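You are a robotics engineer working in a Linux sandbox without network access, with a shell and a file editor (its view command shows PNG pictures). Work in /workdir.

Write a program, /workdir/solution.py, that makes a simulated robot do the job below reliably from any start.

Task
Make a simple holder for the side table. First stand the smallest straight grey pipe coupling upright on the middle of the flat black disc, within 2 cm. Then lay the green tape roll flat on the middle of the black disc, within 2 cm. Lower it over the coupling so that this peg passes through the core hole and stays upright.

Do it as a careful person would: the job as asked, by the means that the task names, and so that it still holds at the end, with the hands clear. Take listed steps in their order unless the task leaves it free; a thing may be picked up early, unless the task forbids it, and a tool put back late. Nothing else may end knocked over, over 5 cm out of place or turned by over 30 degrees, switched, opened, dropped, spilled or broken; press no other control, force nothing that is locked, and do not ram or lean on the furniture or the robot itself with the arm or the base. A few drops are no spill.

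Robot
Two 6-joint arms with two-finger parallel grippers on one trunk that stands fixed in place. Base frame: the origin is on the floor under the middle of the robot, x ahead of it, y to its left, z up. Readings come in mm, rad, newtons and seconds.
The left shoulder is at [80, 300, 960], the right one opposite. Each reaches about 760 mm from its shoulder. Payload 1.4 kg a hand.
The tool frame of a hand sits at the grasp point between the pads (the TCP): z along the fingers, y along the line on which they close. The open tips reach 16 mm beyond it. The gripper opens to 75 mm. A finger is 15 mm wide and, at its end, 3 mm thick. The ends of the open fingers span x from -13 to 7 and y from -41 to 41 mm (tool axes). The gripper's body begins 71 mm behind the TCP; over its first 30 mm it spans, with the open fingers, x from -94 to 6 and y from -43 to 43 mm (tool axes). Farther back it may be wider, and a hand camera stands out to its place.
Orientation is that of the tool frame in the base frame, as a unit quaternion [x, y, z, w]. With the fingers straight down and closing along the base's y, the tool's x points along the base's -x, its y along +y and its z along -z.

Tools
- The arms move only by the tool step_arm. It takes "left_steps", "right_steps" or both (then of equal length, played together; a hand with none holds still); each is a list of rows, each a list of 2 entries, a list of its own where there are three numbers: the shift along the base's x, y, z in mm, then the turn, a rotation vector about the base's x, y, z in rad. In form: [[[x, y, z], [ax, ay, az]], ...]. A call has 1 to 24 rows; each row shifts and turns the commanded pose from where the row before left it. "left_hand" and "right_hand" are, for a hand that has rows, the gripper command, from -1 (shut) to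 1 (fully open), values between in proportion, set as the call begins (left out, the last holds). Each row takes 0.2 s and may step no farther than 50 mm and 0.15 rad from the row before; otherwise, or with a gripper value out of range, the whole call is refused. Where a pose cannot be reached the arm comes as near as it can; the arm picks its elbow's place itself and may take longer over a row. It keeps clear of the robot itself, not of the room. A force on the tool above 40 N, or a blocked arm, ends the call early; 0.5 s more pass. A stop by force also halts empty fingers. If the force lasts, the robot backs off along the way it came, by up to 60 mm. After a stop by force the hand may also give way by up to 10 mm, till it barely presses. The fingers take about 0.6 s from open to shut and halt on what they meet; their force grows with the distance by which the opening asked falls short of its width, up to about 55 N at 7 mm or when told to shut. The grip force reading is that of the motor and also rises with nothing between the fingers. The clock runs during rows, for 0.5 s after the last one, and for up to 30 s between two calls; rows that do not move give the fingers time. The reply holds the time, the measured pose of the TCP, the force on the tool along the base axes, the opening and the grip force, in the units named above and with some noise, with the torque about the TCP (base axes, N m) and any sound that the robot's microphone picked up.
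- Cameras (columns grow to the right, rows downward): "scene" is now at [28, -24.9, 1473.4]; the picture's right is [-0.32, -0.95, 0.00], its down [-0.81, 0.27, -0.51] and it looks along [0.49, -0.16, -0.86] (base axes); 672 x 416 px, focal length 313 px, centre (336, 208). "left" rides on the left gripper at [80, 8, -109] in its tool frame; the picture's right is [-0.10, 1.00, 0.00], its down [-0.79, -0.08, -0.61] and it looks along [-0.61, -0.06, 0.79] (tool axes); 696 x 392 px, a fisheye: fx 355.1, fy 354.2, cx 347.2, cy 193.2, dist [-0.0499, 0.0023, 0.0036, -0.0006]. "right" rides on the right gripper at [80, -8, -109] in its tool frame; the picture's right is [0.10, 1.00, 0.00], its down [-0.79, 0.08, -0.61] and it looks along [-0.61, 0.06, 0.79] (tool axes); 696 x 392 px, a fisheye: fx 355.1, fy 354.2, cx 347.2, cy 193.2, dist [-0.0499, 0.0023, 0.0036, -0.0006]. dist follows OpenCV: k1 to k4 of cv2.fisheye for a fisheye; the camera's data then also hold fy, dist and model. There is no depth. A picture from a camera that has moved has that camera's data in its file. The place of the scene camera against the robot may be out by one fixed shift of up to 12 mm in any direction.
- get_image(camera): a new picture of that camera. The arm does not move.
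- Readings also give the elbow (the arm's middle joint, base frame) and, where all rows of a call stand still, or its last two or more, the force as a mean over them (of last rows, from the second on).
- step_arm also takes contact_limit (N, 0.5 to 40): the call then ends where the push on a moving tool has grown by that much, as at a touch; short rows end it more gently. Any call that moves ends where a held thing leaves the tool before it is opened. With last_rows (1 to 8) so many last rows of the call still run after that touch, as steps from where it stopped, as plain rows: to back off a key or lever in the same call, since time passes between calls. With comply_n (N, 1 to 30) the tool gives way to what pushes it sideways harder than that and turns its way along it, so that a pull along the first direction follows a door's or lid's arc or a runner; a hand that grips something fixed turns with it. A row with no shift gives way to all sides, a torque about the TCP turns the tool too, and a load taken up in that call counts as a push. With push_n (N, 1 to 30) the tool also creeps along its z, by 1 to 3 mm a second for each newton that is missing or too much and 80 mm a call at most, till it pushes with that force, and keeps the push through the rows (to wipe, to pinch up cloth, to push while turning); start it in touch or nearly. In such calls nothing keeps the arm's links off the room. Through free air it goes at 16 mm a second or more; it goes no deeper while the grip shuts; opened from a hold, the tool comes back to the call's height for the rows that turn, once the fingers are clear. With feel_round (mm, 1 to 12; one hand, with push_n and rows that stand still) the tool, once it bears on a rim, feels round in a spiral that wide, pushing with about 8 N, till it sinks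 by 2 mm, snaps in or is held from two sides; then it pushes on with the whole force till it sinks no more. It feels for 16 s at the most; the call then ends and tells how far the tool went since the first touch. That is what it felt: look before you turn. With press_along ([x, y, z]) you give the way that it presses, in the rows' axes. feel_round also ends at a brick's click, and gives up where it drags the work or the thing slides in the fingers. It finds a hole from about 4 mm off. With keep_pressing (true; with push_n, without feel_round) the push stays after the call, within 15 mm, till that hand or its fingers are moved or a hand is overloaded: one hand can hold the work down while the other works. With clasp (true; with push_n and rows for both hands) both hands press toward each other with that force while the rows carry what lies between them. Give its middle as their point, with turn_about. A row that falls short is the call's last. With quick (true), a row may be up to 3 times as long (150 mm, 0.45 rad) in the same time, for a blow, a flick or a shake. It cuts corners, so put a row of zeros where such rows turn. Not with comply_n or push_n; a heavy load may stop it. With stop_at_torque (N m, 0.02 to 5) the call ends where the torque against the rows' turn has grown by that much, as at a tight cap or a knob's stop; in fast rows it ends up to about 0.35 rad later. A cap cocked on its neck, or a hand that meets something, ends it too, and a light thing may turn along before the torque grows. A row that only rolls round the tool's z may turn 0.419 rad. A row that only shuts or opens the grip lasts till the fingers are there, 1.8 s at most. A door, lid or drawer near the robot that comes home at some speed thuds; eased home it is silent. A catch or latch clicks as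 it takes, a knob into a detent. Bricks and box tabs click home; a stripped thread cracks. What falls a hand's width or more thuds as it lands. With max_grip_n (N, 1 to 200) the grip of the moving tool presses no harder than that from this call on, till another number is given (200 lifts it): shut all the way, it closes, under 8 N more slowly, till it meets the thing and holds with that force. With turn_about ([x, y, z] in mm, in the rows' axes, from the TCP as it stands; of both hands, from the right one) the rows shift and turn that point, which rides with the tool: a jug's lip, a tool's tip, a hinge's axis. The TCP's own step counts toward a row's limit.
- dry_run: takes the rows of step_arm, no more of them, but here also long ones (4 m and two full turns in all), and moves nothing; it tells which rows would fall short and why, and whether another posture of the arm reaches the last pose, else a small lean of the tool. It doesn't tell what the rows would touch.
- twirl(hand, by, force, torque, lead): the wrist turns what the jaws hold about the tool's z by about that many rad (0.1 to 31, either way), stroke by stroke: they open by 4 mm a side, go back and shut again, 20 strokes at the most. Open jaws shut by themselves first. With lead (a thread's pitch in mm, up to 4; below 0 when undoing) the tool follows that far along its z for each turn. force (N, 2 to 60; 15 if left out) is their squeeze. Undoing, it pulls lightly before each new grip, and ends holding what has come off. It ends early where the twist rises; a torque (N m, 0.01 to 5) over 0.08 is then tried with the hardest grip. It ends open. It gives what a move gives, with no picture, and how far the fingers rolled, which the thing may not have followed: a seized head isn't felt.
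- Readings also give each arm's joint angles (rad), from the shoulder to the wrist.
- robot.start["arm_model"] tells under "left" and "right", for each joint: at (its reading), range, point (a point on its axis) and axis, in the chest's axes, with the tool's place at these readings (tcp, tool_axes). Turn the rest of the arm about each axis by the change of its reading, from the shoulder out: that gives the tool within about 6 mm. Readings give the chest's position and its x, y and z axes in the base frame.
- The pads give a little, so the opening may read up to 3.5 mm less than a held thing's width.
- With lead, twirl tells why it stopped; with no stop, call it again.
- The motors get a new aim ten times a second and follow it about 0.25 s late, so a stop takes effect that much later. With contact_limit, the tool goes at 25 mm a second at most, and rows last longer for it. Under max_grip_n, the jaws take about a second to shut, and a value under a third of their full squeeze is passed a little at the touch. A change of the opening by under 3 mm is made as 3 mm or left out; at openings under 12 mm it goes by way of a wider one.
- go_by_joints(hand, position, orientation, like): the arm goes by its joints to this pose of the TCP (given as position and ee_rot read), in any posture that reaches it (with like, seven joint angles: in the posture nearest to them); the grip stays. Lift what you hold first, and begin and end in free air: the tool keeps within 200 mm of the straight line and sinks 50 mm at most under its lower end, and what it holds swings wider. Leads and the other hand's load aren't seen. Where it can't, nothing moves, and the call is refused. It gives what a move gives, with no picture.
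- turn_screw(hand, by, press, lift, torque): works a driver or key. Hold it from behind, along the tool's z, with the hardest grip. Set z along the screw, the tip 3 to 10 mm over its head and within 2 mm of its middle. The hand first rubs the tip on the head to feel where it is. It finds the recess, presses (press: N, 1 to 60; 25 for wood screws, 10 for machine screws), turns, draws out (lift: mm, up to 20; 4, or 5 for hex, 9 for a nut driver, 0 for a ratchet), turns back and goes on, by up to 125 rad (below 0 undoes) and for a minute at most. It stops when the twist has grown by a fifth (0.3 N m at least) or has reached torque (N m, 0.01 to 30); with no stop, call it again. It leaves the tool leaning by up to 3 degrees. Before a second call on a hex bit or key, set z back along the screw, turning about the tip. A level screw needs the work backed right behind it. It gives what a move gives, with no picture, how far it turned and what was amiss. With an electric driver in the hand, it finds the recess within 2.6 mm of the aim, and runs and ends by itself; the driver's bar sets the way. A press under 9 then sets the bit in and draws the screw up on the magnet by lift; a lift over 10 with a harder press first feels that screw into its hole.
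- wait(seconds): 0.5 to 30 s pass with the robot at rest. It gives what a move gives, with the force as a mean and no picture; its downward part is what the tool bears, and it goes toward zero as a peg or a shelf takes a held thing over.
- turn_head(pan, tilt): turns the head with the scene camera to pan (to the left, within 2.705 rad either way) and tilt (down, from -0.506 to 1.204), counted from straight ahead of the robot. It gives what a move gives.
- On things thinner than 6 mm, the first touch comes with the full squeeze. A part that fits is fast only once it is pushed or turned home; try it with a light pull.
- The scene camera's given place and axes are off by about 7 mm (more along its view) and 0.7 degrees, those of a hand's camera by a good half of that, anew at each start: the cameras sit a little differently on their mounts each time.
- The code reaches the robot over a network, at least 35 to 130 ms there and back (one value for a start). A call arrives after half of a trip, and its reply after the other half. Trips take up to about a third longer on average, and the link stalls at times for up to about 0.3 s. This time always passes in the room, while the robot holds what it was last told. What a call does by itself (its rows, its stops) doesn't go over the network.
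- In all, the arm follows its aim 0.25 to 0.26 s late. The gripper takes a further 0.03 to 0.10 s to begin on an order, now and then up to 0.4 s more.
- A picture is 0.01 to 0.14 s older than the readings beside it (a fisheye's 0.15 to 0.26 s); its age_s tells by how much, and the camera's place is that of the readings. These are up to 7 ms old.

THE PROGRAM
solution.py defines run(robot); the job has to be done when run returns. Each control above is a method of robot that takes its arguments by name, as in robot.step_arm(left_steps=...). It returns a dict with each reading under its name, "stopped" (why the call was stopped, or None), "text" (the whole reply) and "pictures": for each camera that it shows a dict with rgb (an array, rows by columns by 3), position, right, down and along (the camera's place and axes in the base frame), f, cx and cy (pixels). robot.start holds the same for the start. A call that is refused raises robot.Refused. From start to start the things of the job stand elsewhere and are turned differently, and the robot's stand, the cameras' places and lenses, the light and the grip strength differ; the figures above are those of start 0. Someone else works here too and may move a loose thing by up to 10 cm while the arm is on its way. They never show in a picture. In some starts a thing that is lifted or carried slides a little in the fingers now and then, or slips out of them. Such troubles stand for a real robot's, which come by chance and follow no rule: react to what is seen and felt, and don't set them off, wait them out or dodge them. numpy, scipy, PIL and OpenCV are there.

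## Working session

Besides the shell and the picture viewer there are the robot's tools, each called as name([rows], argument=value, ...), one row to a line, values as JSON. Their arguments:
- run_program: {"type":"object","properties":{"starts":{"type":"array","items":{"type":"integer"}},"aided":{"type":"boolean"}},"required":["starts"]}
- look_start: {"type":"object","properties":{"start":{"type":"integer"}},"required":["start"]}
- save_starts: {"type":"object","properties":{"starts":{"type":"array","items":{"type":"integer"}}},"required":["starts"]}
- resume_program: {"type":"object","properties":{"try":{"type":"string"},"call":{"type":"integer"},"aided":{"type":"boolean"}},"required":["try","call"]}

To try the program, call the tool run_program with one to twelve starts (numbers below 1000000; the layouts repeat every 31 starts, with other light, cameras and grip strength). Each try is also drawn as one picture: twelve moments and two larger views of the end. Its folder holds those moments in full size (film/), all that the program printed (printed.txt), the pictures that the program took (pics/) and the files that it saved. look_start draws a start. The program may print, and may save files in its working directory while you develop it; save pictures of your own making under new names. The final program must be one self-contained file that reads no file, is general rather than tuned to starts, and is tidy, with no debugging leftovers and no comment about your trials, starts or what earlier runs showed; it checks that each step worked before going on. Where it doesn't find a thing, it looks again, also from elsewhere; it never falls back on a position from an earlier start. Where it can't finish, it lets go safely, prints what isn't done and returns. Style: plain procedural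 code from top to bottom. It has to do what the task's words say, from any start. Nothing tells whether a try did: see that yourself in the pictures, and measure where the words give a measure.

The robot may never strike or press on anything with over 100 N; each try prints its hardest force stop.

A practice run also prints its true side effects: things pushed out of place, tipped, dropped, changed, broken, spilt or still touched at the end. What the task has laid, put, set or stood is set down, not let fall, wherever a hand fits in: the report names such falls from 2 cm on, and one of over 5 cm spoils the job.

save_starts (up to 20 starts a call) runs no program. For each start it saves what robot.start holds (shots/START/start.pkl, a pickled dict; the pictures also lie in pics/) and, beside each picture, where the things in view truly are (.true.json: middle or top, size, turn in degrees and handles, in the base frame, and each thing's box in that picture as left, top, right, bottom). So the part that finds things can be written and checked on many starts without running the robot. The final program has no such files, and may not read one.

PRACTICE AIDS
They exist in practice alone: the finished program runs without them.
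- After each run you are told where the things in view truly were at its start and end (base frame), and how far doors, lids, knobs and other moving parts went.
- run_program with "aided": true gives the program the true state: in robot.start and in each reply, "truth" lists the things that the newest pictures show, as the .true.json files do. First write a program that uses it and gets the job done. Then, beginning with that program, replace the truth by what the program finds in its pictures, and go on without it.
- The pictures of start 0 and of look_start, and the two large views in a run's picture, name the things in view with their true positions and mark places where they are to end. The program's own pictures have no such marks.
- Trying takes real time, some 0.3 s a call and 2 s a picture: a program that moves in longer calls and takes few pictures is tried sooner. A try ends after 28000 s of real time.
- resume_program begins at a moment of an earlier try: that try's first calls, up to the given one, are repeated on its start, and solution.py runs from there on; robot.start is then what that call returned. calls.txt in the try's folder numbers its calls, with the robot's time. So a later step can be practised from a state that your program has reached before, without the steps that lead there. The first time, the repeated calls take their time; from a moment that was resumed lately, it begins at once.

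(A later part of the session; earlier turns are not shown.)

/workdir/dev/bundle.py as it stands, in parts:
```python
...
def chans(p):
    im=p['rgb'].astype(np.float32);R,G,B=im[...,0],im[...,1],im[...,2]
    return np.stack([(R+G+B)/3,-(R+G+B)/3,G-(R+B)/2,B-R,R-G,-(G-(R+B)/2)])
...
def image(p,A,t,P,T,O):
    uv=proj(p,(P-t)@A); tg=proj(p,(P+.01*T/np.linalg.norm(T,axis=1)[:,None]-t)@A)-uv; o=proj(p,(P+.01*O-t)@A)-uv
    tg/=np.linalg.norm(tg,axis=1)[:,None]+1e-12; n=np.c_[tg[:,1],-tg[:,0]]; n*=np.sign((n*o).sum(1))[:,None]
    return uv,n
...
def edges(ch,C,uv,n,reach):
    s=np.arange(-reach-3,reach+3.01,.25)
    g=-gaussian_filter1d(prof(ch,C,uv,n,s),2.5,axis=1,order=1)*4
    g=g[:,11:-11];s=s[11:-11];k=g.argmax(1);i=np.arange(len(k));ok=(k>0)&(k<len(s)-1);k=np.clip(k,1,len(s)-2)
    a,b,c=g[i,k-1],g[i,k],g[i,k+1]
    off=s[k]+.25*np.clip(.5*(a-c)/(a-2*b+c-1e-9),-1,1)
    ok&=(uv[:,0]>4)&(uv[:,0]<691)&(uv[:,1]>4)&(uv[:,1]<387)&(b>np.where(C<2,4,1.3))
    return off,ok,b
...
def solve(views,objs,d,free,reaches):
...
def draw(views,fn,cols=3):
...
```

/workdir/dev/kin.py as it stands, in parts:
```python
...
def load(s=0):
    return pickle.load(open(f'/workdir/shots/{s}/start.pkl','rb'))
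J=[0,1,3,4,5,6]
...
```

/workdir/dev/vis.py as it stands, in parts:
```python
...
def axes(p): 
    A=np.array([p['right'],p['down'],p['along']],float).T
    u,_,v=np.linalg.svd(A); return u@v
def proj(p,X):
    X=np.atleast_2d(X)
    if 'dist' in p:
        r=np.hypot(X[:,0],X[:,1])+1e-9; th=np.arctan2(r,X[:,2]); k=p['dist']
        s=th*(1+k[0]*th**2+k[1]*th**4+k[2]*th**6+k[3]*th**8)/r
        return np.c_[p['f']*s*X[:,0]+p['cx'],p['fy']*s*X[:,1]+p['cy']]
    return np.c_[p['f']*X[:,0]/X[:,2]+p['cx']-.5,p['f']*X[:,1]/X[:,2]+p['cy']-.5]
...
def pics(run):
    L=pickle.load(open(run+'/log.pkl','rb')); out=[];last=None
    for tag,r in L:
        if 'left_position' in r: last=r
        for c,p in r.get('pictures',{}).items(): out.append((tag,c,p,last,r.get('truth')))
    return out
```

View /tmp/m.png

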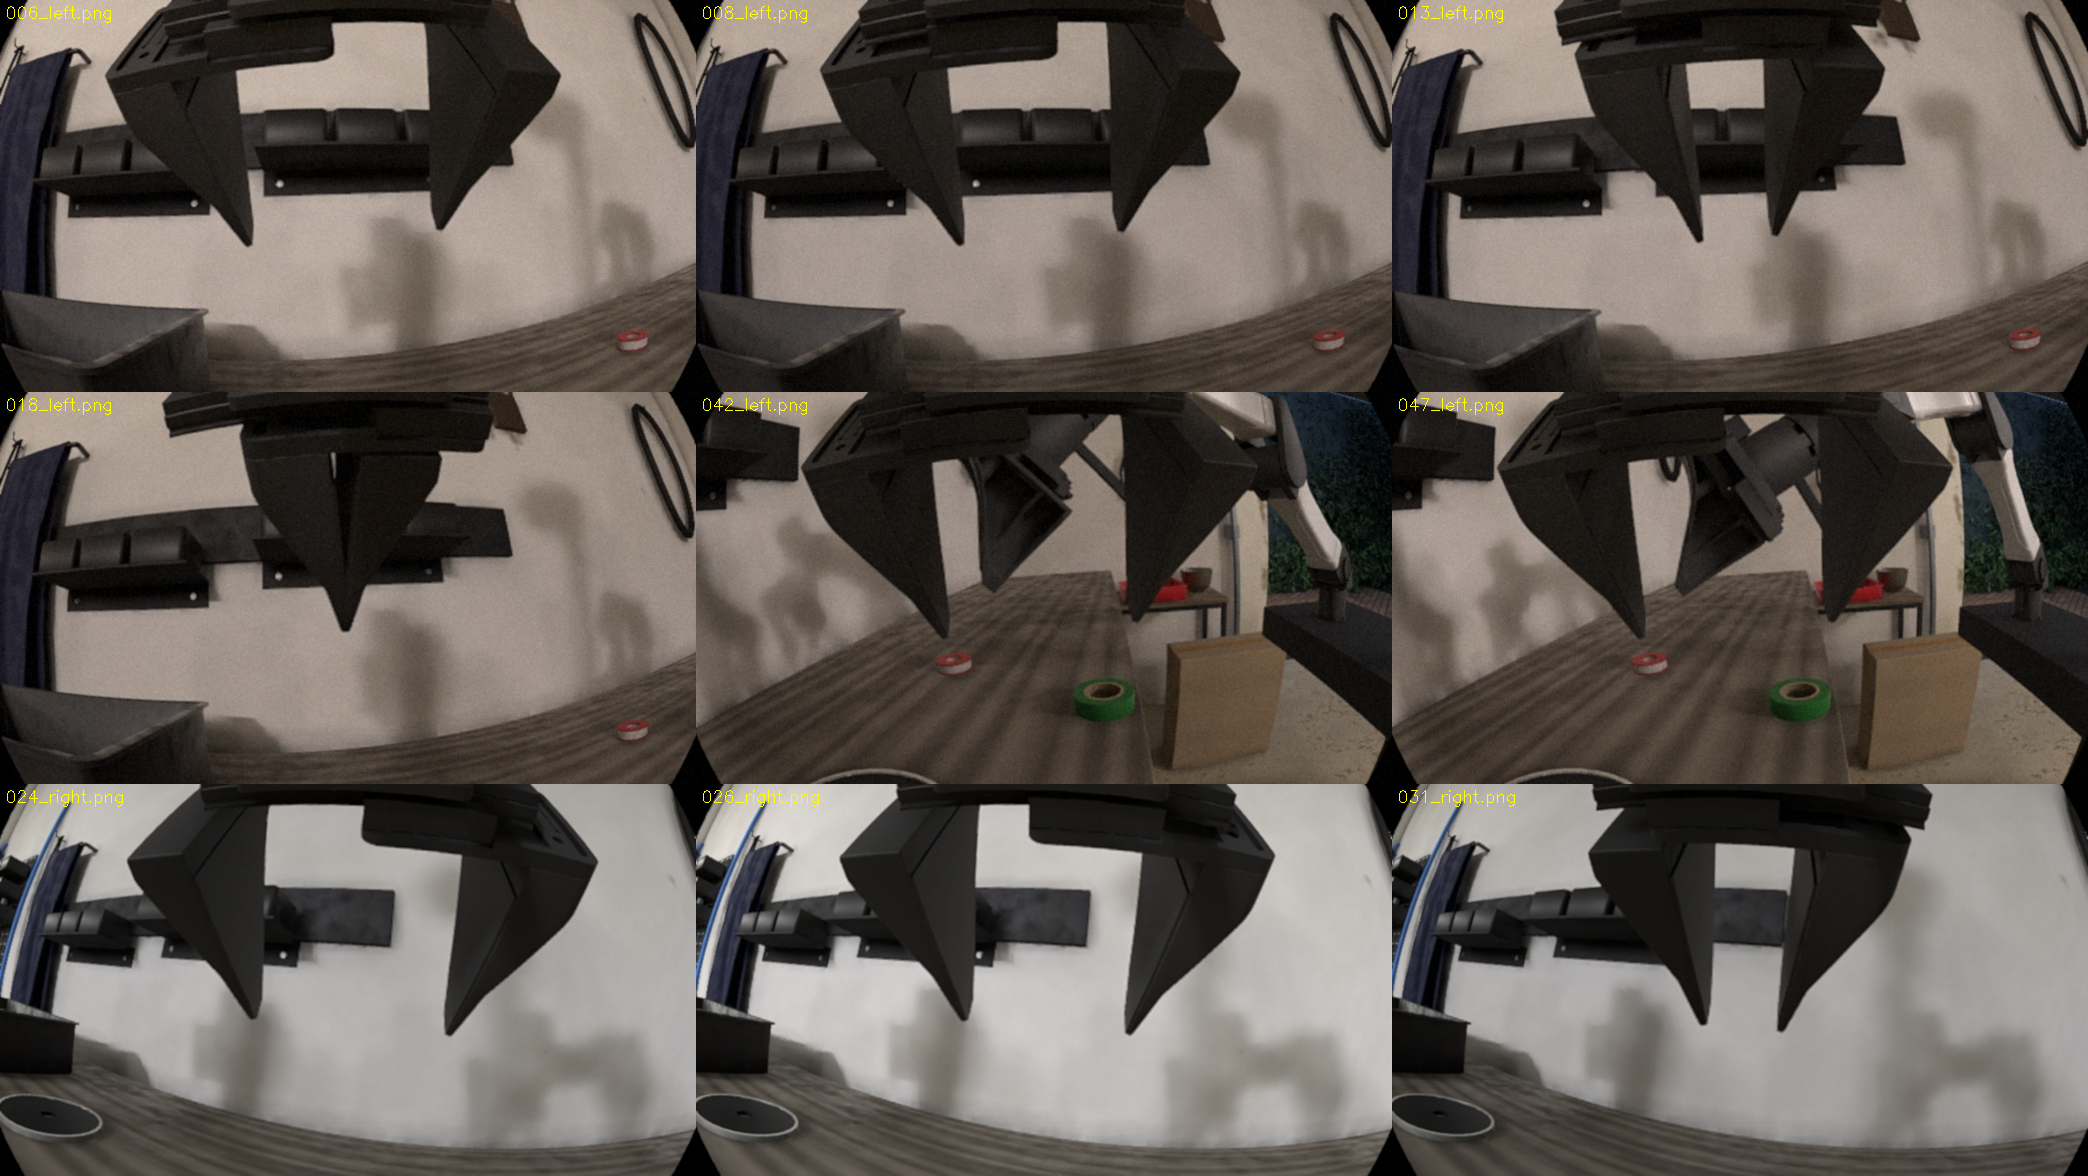

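```bash
cd /workdir/dev; cat > fing.py <<'E'
from vis import *
np.set_printoptions(suppress=True,linewidth=200,precision=1)
def mount(h):
    s=1 if h=='left' else -1
    A=np.array([[-0.098*s,0.995,0],[-0.788,-0.077*s,-0.611],[-0.608,-0.060*s,0.792]]).T
    u,_,v=np.linalg.svd(A); return u@v,np.array([80,8.*s,-109.5])
if __name__=='__main__':
  res={}
  for s in(2,4):
    for h in('left','right'):
        P=[x for x in pics(f'/workdir/runs/004_start{s}') if x[0]=='imgfinger' and x[1]==h][:4]
        A,t=mount(h);sg=1 if h=='left' else -1
        al=np.radians(np.arange(28,64,1.));tt=np.arange(-1,1,.001)
        E=[];W=[]
        for tag,c,p,st,_ in P:
            a,T=np.meshgrid(al,tt,indexing='ij')
            X=np.c_[-np.sin(a).ravel(),T.ravel()*sg,np.cos(a).ravel()]
            uv=proj(p,X@A);g=map_coordinates(p['rgb'].mean(2),[uv[:,1],uv[:,0]],order=1).reshape(a.shape)
            E.append(g);W.append(st[h+'_grip_width'])
        res[s,h]=(E,W)
        print(s,h,W)
        for i,a in enumerate(al):
            out=[]
            for side in(1,-1):
                e=[]
                for g,w in zip(E,W):
                    r=g[i];mid=np.argmin(abs(tt+8/120));seq=np.arange(mid,len(tt)) if side>0 else np.arange(mid,-1,-1)
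                    v=r[seq];lv=(v[:20].mean()+v.min())/2 if False else 85
                    d=np.nonzero(v<lv)[0]
                    if len(d)==0 or d[0]==0: e.append((np.nan,np.nan));continue
                    k=d[0];b=np.nonzero(v[k:]>lv)[0]
                    e.append((tt[seq[k]],tt[seq[k+b[0]]] if len(b) else np.nan))
                e=np.array(e)
                for j in(0,1):
                    if np.isfinite(e[:,j]).all():
                        k,b=np.polyfit(side*np.array(W)/2,e[:,j],1);rho=1/k;rs=np.std(e[:,j]-k*side*np.array(W)/2-b)
                        out.append(np.array([80-rho*np.sin(a),side*(b*rho+8),-109.5+rho*np.cos(a)]) if rs<.002 else np.full(3,np.nan))
                    else: out.append(np.full(3,np.nan))
            if s==4 or h=='left':print(int(np.degrees(a)+.5),*out)
E
python3 fing.py | grep -v '\[nan nan nan\] \[nan nan nan\] \[nan nan nan\] \[nan nan nan\]'
```

```text
2 left [75.0, 61.9, 44.9, 27.1]
33 [ 0.4 -3.1 13. ] [ 2.1 -0.2 10.5] [nan nan nan] [nan nan nan]
34 [-1.8 -3.1 11.8] [2.2 0.6 5.9] [nan nan nan] [-0.1  9.   9.3]
35 [-4.4 -3.2 11.1] [2.5 1.3 1.2] [-3.6  2.7  9.8] [-0.1  9.7  4.9]
36 [-7.6 -3.1 11.1] [ 2.4  2.  -2.6] [-6.7  3.   9.8] [ 0.8  9.8 -0.5]
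37 [-10.4  -3.   10.5] [ 2.3  2.7 -6.4] [-8.3  2.9  7.6] [ 1.  10.3 -4.7]
38 [-11.3  -3.1   7.3] [ 1.7  3.6 -9.2] [-11.    3.3   6.9] [ 1.6 10.5 -9.2]
39 [-13.8  -3.    6.4] [  1.6   4.2 -12.7] [-13.4   3.6   5.8] [  2.   10.9 -13.2]
40 [-15.6  -3.    4.5] [  1.9   5.2 -16.5] [-15.4   3.8   4.1] [  1.9  12.1 -16.5]
41 [-16.6  -3.    1.6] [  1.9   6.6 -19.6] [-16.8   3.6   1.9] [  2.7  12.9 -20.6]
42 [-19.   -3.1   0.5] [  1.8   8.  -22.6] [-18.5   3.6  -0.1] [  2.7  14.2 -23.6]
43 [-20.4  -3.   -1.9] [  2.2   9.  -26.1] [-19.7   3.4  -2.6] [  2.2  15.7 -26. ]
44 [-22.8  -2.9  -3. ] [  1.7  10.5 -28.4] [-21.9   3.6  -4. ] [  2.6  16.6 -29.4]
60 [nan nan nan] [nan nan nan] [-49.8   5.5 -34.5] [  1.9  28.2 -64.4]
61 [-51.6  -1.3 -36.6] [nan nan nan] [-51.1   5.3 -36.8] [ -0.4  27.8 -64.9]
2 right [75.0, 61.9, 44.9, 27.1]
4 left [75.0, 62.0, 45.0, 27.0]
31 [ 8.   2.8 10.3] [ 7.7  4.7 10.9] [nan nan nan] [ 6.3  1.8 13.2]
32 [ 5.1  2.1 10.3] [8.1 5.5 5.6] [ 4.9 -1.7 10.7] [6.6 2.5 8. ]
33 [ 2.1  2.1 10.4] [7.8 6.4 1.7] [ 2.2 -1.9 10.2] [6.7 3.2 3.4]
34 [-1.3  2.3 11. ] [ 8.   7.1 -2.7] [-0.8 -1.9 10.3] [ 6.8  3.9 -1. ]
35 [-4.5  2.5 11.1] [ 8.   7.7 -6.7] [-4.2 -1.4 10.7] [ 7.   4.5 -5.2]
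36 [-5.8  2.4  8.5] [  8.3   8.3 -10.8] [-5.4 -1.6  8.1] [ 7.3  4.9 -9.4]
37 [-7.1  2.2  6.1] [  8.2   8.9 -14.3] [-7.6 -1.6  6.8] [  7.4   5.6 -13.1]
38 [-8.7  2.2  4.1] [  8.9   9.6 -18.5] [nan nan nan] [nan nan nan]
53 [-34.2   3.5 -23.4] [nan nan nan] [-34.2  -0.3 -23.4] [  8.4  21.7 -55.6]
54 [-35.7   3.6 -25.4] [nan nan nan] [-35.5  -0.4 -25.6] [  8.7  22.3 -57.7]
55 [-36.3   3.6 -28.1] [  6.9  26.2 -58.3] [-37.5  -0.2 -27.2] [  7.8  23.4 -59. ]
56 [-39.4   4.  -29. ] [  6.6  26.4 -60. ] [-39.8   0.2 -28.7] [  7.5  23.7 -60.6]
57 [-40.5   4.  -31.2] [  6.5  26.4 -61.8] [-41.2   0.2 -30.8] [  7.7  23.5 -62.5]
58 [-42.2   4.1 -33.1] [  6.3  26.6 -63.4] [-43.3   0.4 -32.5] [  7.5  23.6 -64.2]
59 [-45.1   4.4 -34.4] [  6.3  26.5 -65.2] [-44.6   0.4 -34.6] [  7.2  23.6 -65.7]
60 [-45.4   4.  -37.1] [  6.3  26.5 -67. ] [-44.9   0.1 -37.4] [  4.6  23.5 -66. ]
4 right [75.0, 62.0, 45.0, 27.0]
31 [9.  2.1 8.6] [10.9  5.4  5.5] [ 8.  -1.1 10.3] [12.6  1.3  2.6]
32 [5.7 2.3 9.4] [11.1  6.1  0.8] [ 5.4 -1.1  9.9] [12.1  2.3 -0.8]
33 [3.2 2.1 8.7] [10.7  7.  -2.8] [ 2.3 -0.9 10.2] [11.6  3.3 -4.2]
34 [0.6 2.2 8.2] [11.   7.6 -7.3] [ 0.6 -1.4  8.2] [11.7  3.9 -8.3]
35 [-2.1  2.4  7.8] [ 11.4   8.1 -11.5] [-1.4 -1.3  6.8] [ 12.    4.3 -12.4]
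36 [-3.   2.1  4.7] [ 11.1   8.9 -14.6] [-3.  -1.3  4.7] [ 11.5   5.2 -15.2]
37 [-4.9  2.2  3.2] [ 11.3   9.5 -18.3] [-4.3 -1.5  2.3] [ 11.5   5.9 -18.5]
38 [-6.6  2.2  1.4] [ 11.5  10.7 -21.9] [-6.5 -1.4  1.2] [ 11.1   7.4 -21.3]
39 [-7.8  2.1 -1.1] [ 12.   11.8 -25.5] [-8.3 -1.3 -0.5] [ 11.1   8.7 -24.5]
40 [-9.5  2.1 -2.9] [ 11.6  13.2 -28. ] [nan nan nan] [ 12962.9 -13652.9 -15462.8]
41 [-12.    2.2  -3.7] [ 11.9  14.3 -31.2] [nan nan nan] [nan nan nan]
42 [-12.7   2.1  -6.6] [ 11.9  15.4 -33.8] [nan nan nan] [ 25718.5 -25859.2 -28584. ]
43 [-14.    2.1  -8.7] [ 11.6  16.6 -36.2] [nan nan nan] [ 45642.7 -44912.2 -48969.6]
53 [-31.2   3.3 -25.7] [ 10.2  25.9 -56.9] [-31.2  -0.2 -25.7] [ 11.8  22.  -58.1]
54 [-33.4   3.6 -27.1] [  9.   26.8 -57.9] [-31.5  -0.4 -28.5] [ 11.3  23.1 -59.6]
55 [-34.6   3.6 -29.2] [  8.9  26.9 -59.7] [-33.5  -0.2 -30.1] [ 11.5  23.3 -61.5]
56 [-36.6   3.8 -30.9] [  8.8  26.9 -61.5] [-35.4   0.1 -31.6] [ 11.5  23.2 -63.3]
57 [-38.4   4.  -32.6] [  9.   26.8 -63.4] [-36.8   0.1 -33.7] [ 11.2  23.4 -64.8]
58 [-39.7   4.  -34.7] [  8.8  27.  -65. ] [-38.7   0.3 -35.3] [ 11.4  23.3 -66.7]
59 [-42.1   4.3 -36.1] [  8.7  27.  -66.7] [-40.2   0.4 -37.3] [ 10.9  23.2 -68. ]
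60 [-41.6   3.5 -39.3] [  9.2  26.7 -68.6] [-41.    0.1 -39.7] [  8.4  23.1 -68.2]
```

```bash
cd /workdir/dev; cat > fb.py <<'E'
from bundle import *
from fing import mount
np.set_printoptions(suppress=True,linewidth=200,precision=1)
# vertices: inner base, inner mid, tip top, tip low inner, tip low outer, outer1, outer2, corner, back
V=np.array([[[-45,2,-35],[-22,.5,-7],[-4,0,13],[7,0,13],[7,3,13],[7,8,-18],[7,22,-47],[7,25,-66],[-30,25,-70]],
            [[-45,2,-35],[-22,.5,-7],[-4,0,13],[7,0,13],[7,3,13],[7,8,-18],[7,23,-52],[7,25,-65],[-30,25,-65]]],float)
N=[8,8,4,2,10,10,5,4]
def model(V,w,h):
    P=[];T=[];O=[]
    for f,side in enumerate((1,-1)):
        sg=side*(1 if h=='left' else -1)
        v=V[f]*[1,sg,1]+[0,sg*w/2,0]
        for k,n in enumerate(N):
            s=(np.arange(n)+.5)/n*.86+.07
            P.append(v[k]+np.outer(s,v[k+1]-v[k]));T.append(np.tile(v[k+1]-v[k],(n,1)))
            O.append(np.tile([0,-sg,0] if k<3 else [1,0,1] if k==3 else [0,sg,0],(n,1)))
    return np.concatenate(P),np.concatenate(T),np.concatenate(O).astype(float)
groups=[]
for s in range(31):
    d=pickle.load(open(f'/workdir/shots/{s}/start.pkl','rb'))
    for h in('left','right'):
        vs=[(d['pictures'][h],d[h+'_grip_width'])]
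        if s in(2,4): vs+=[(x[2],x[3][h+'_grip_width']) for x in pics(f'/workdir/runs/004_start{s}') if x[0]=='imgfinger' and x[1]==h][:4]
        A,t=mount(h);groups.append(dict(s=s,h=h,A=A,t=t.copy(),A0=A,t0=t,vs=[(p,w,chans(p)[:2]) for p,w in vs]))
for g in groups:
    p,w,ch=g['vs'][0];P,T,O=model(V,w,g['h']);uv,n=image(p,g['A'],g['t'],P,T,O)
    gy,gx=np.gradient(cv2.GaussianBlur(ch[1],(0,0),2.5))
    r=np.arange(-12,12.1,1.5);sh=np.stack(np.meshgrid(r,r,r),-1).reshape(-1,3)
    q=np.round(proj(p,((P[None]-g['t']-sh[:,None])@g['A']).reshape(-1,3))).astype(int).reshape(len(sh),-1,2);x=np.clip(q[...,0],0,695);y=np.clip(q[...,1],0,391)
    g['t']=g['t']+sh[np.tanh(-(gx[y,x]*n[:,0]+gy[y,x]*n[:,1])/3).sum(1).argmax()]
from scipy.sparse import lil_matrix
V0=V.copy()
for reach in(6,4,3,2,2):
    obs=[];views=[]
    for i,g in enumerate(groups):
        for p,w,ch in g['vs']:
            P,T,O=model(V,w,g['h']);uv,n=image(p,g['A'],g['t'],P,T,O);off,ok,b=edges(ch,np.ones(len(P),int),uv,n,reach)
            obs.append((i,p,w,uv+off[:,None]*n,n,ok));views.append(dict(p=p,uv=uv,ok=ok))
    def f(x):
        VV=V+x[:V.size].reshape(V.shape);y=x[V.size:].reshape(-1,6);r=[]
        As=Ro.from_rotvec(y[:,:3]/100).as_matrix()
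        for (i,p,w,e,n,ok),v in zip(obs,views):
            g=groups[i];v['r']=((proj(p,(model(VV,w,g['h'])[0]-g['t']-y[i,3:])@As[i]@g['A'])-e)*n).sum(1)*ok;r.append(v['r'])
        for i,g in enumerate(groups): r+=[(g['t']+y[i,3:]-g['t0'])/3.5*.2,Ro.from_matrix(As[i]@g['A']@g['A0'].T).as_rotvec()/.006*.4]
        return np.concatenate(r+[(VV-V0).ravel()*.03])
    nx=V.size+6*len(groups);sp=lil_matrix((len(f(np.zeros(nx))),nx),dtype=int);k=0
    for o in obs: m=len(o[3]);sp[k:k+m,:V.size]=1;sp[k:k+m,V.size+6*o[0]:V.size+6*o[0]+6]=1;k+=m
    for i in range(len(groups)): sp[k:k+6,V.size+6*i:V.size+6*i+6]=1;k+=6
    for i in range(V.size): sp[k+i,i]=1
    from scipy.optimize._numdiff import approx_derivative,group_columns
    x=np.zeros(nx);gc=group_columns(sp);nd=sum(len(o[3]) for o in obs)
    for it in range(3):
        r=f(x);Jm=approx_derivative(f,x,method='2-point',abs_step=1e-4,sparsity=(sp.tocsr(),gc)).toarray();wt=1/(1+(r/max(.4,reach/5))**2);wt[nd:]=1
        x-=np.linalg.solve(Jm.T@(Jm*wt[:,None]),Jm.T@(r*wt))
    f(x);V=V+x[:V.size].reshape(V.shape)
    for g,y in zip(groups,x[V.size:].reshape(-1,6)): g['t']=g['t']+y[3:];g['A']=Ro.from_rotvec(y[:3]/100).as_matrix()@g['A']
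print(V)
D=np.array([np.r_[g['t']-g['t0'],np.degrees(Ro.from_matrix(g['A']@g['A0'].T).as_rotvec())] for g in groups]);np.set_printoptions(precision=2);print(D[4:6],D[8:10],D.mean(0),D.std(0),abs(D).max(0))
print(np.median([np.median(abs(v['r'][v['ok']])) for v in views]))
draw([views[i] for i in(0,1,2,5,8,10,19,24,40)],'/tmp/m.png');np.save('V.npy',V);np.save('D.npy',D)
E
time python3 fb.py
cat > /tmp/e.py <<'E'
import sys; sys.path.insert(0,'/workdir/dev')
from bundle import *
d,views=pickle.load(open('/tmp/b.pkl','rb'))
P=[x for x in pics('/workdir/runs/003_start2') if x[1]!='scene' and x[0]!='start']
objs=[(disc,np.array([646,67,860.]),np.radians(-100)),(tape,np.array([538,-100,860.]),0),(peg,np.array([635,209,860.]),0)]
o=[]
for i in(11,13):
    tag,c,p,st,tr=P[i]
    v=dict(p=p,c=c,st=st,ch=chans(p),t=np.array(p['position'],float)+[2,0,7]);v['A']=axes(p)@Ro.from_rotvec(np.radians([-2.5,2,-3.7])).as_matrix()
    solve([v],[objs[0],objs[2]],d,[],[8,5,3,2]);o.append(v);print(v['t'],p['position'],np.degrees(Ro.from_matrix(axes(p).T@v['A']).as_rotvec()),v['A'])
draw(o,'/tmp/m2.png',2)
E
python3 /tmp/e.py
```

```text
[[[-47.9   2.4 -30.4]
  [-17.5   0.4   2.3]
  [ -5.2   0.4  16.2]
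  [  4.7   0.5  16.8]
  [  6.1   2.8  15.9]
  [  6.3   7.6 -12.1]
  [  5.6  23.8 -49.2]
  [  3.7  25.1 -66.3]
  [-42.4  14.1 -75.4]]

 [[-49.1   2.3 -31.6]
  [-19.3   0.    0.2]
  [ -5.4   0.   16.2]
  [  4.9   0.1  16.5]
  [  6.3   2.3  15.6]
  [  6.2   7.1 -11.6]
  [  6.2  24.7 -53.6]
  [  6.2  24.7 -61.7]
  [-29.8  23.9 -62.2]]]
[[ 4.03  2.7   3.39 -0.34 -0.24 -0.17]
 [-4.33  0.93  1.22  0.39  0.16  0.11]] [[-2.32 -1.41  4.47  0.01  0.21  0.18]
 [-5.49  1.65  6.59  0.05  0.01  0.02]] [ 0.13  0.43 -0.23 -0.02 -0.   -0.09] [3.7  2.49 3.93 0.24 0.21 0.18] [8.99 5.82 8.49 0.55 0.54 0.61]
0.13353392420768714
[ 543.2533474  -143.57221742  896.43977371] [ 537.9 -142.   888.2] [-2.69542784  2.9978106  -3.84848139] [[-0.3963806  -0.30235523  0.86687008]
 [ 0.90322222  0.04079102  0.42723028]
 [-0.16453583  0.95232211  0.25692519]]
[ 541.52236885 -166.13176705  873.27067909] [ 536.9 -142.   870.6] [-9.35093284  3.28294308 -7.61884542] [[-0.37385786 -0.42434678  0.8247182 ]
 [ 0.89867396  0.05417596  0.43525863]
 [-0.2293805   0.90387763  0.36109529]]
real	0m31.333s
user	0m31.913s
sys	0m1.353s
```

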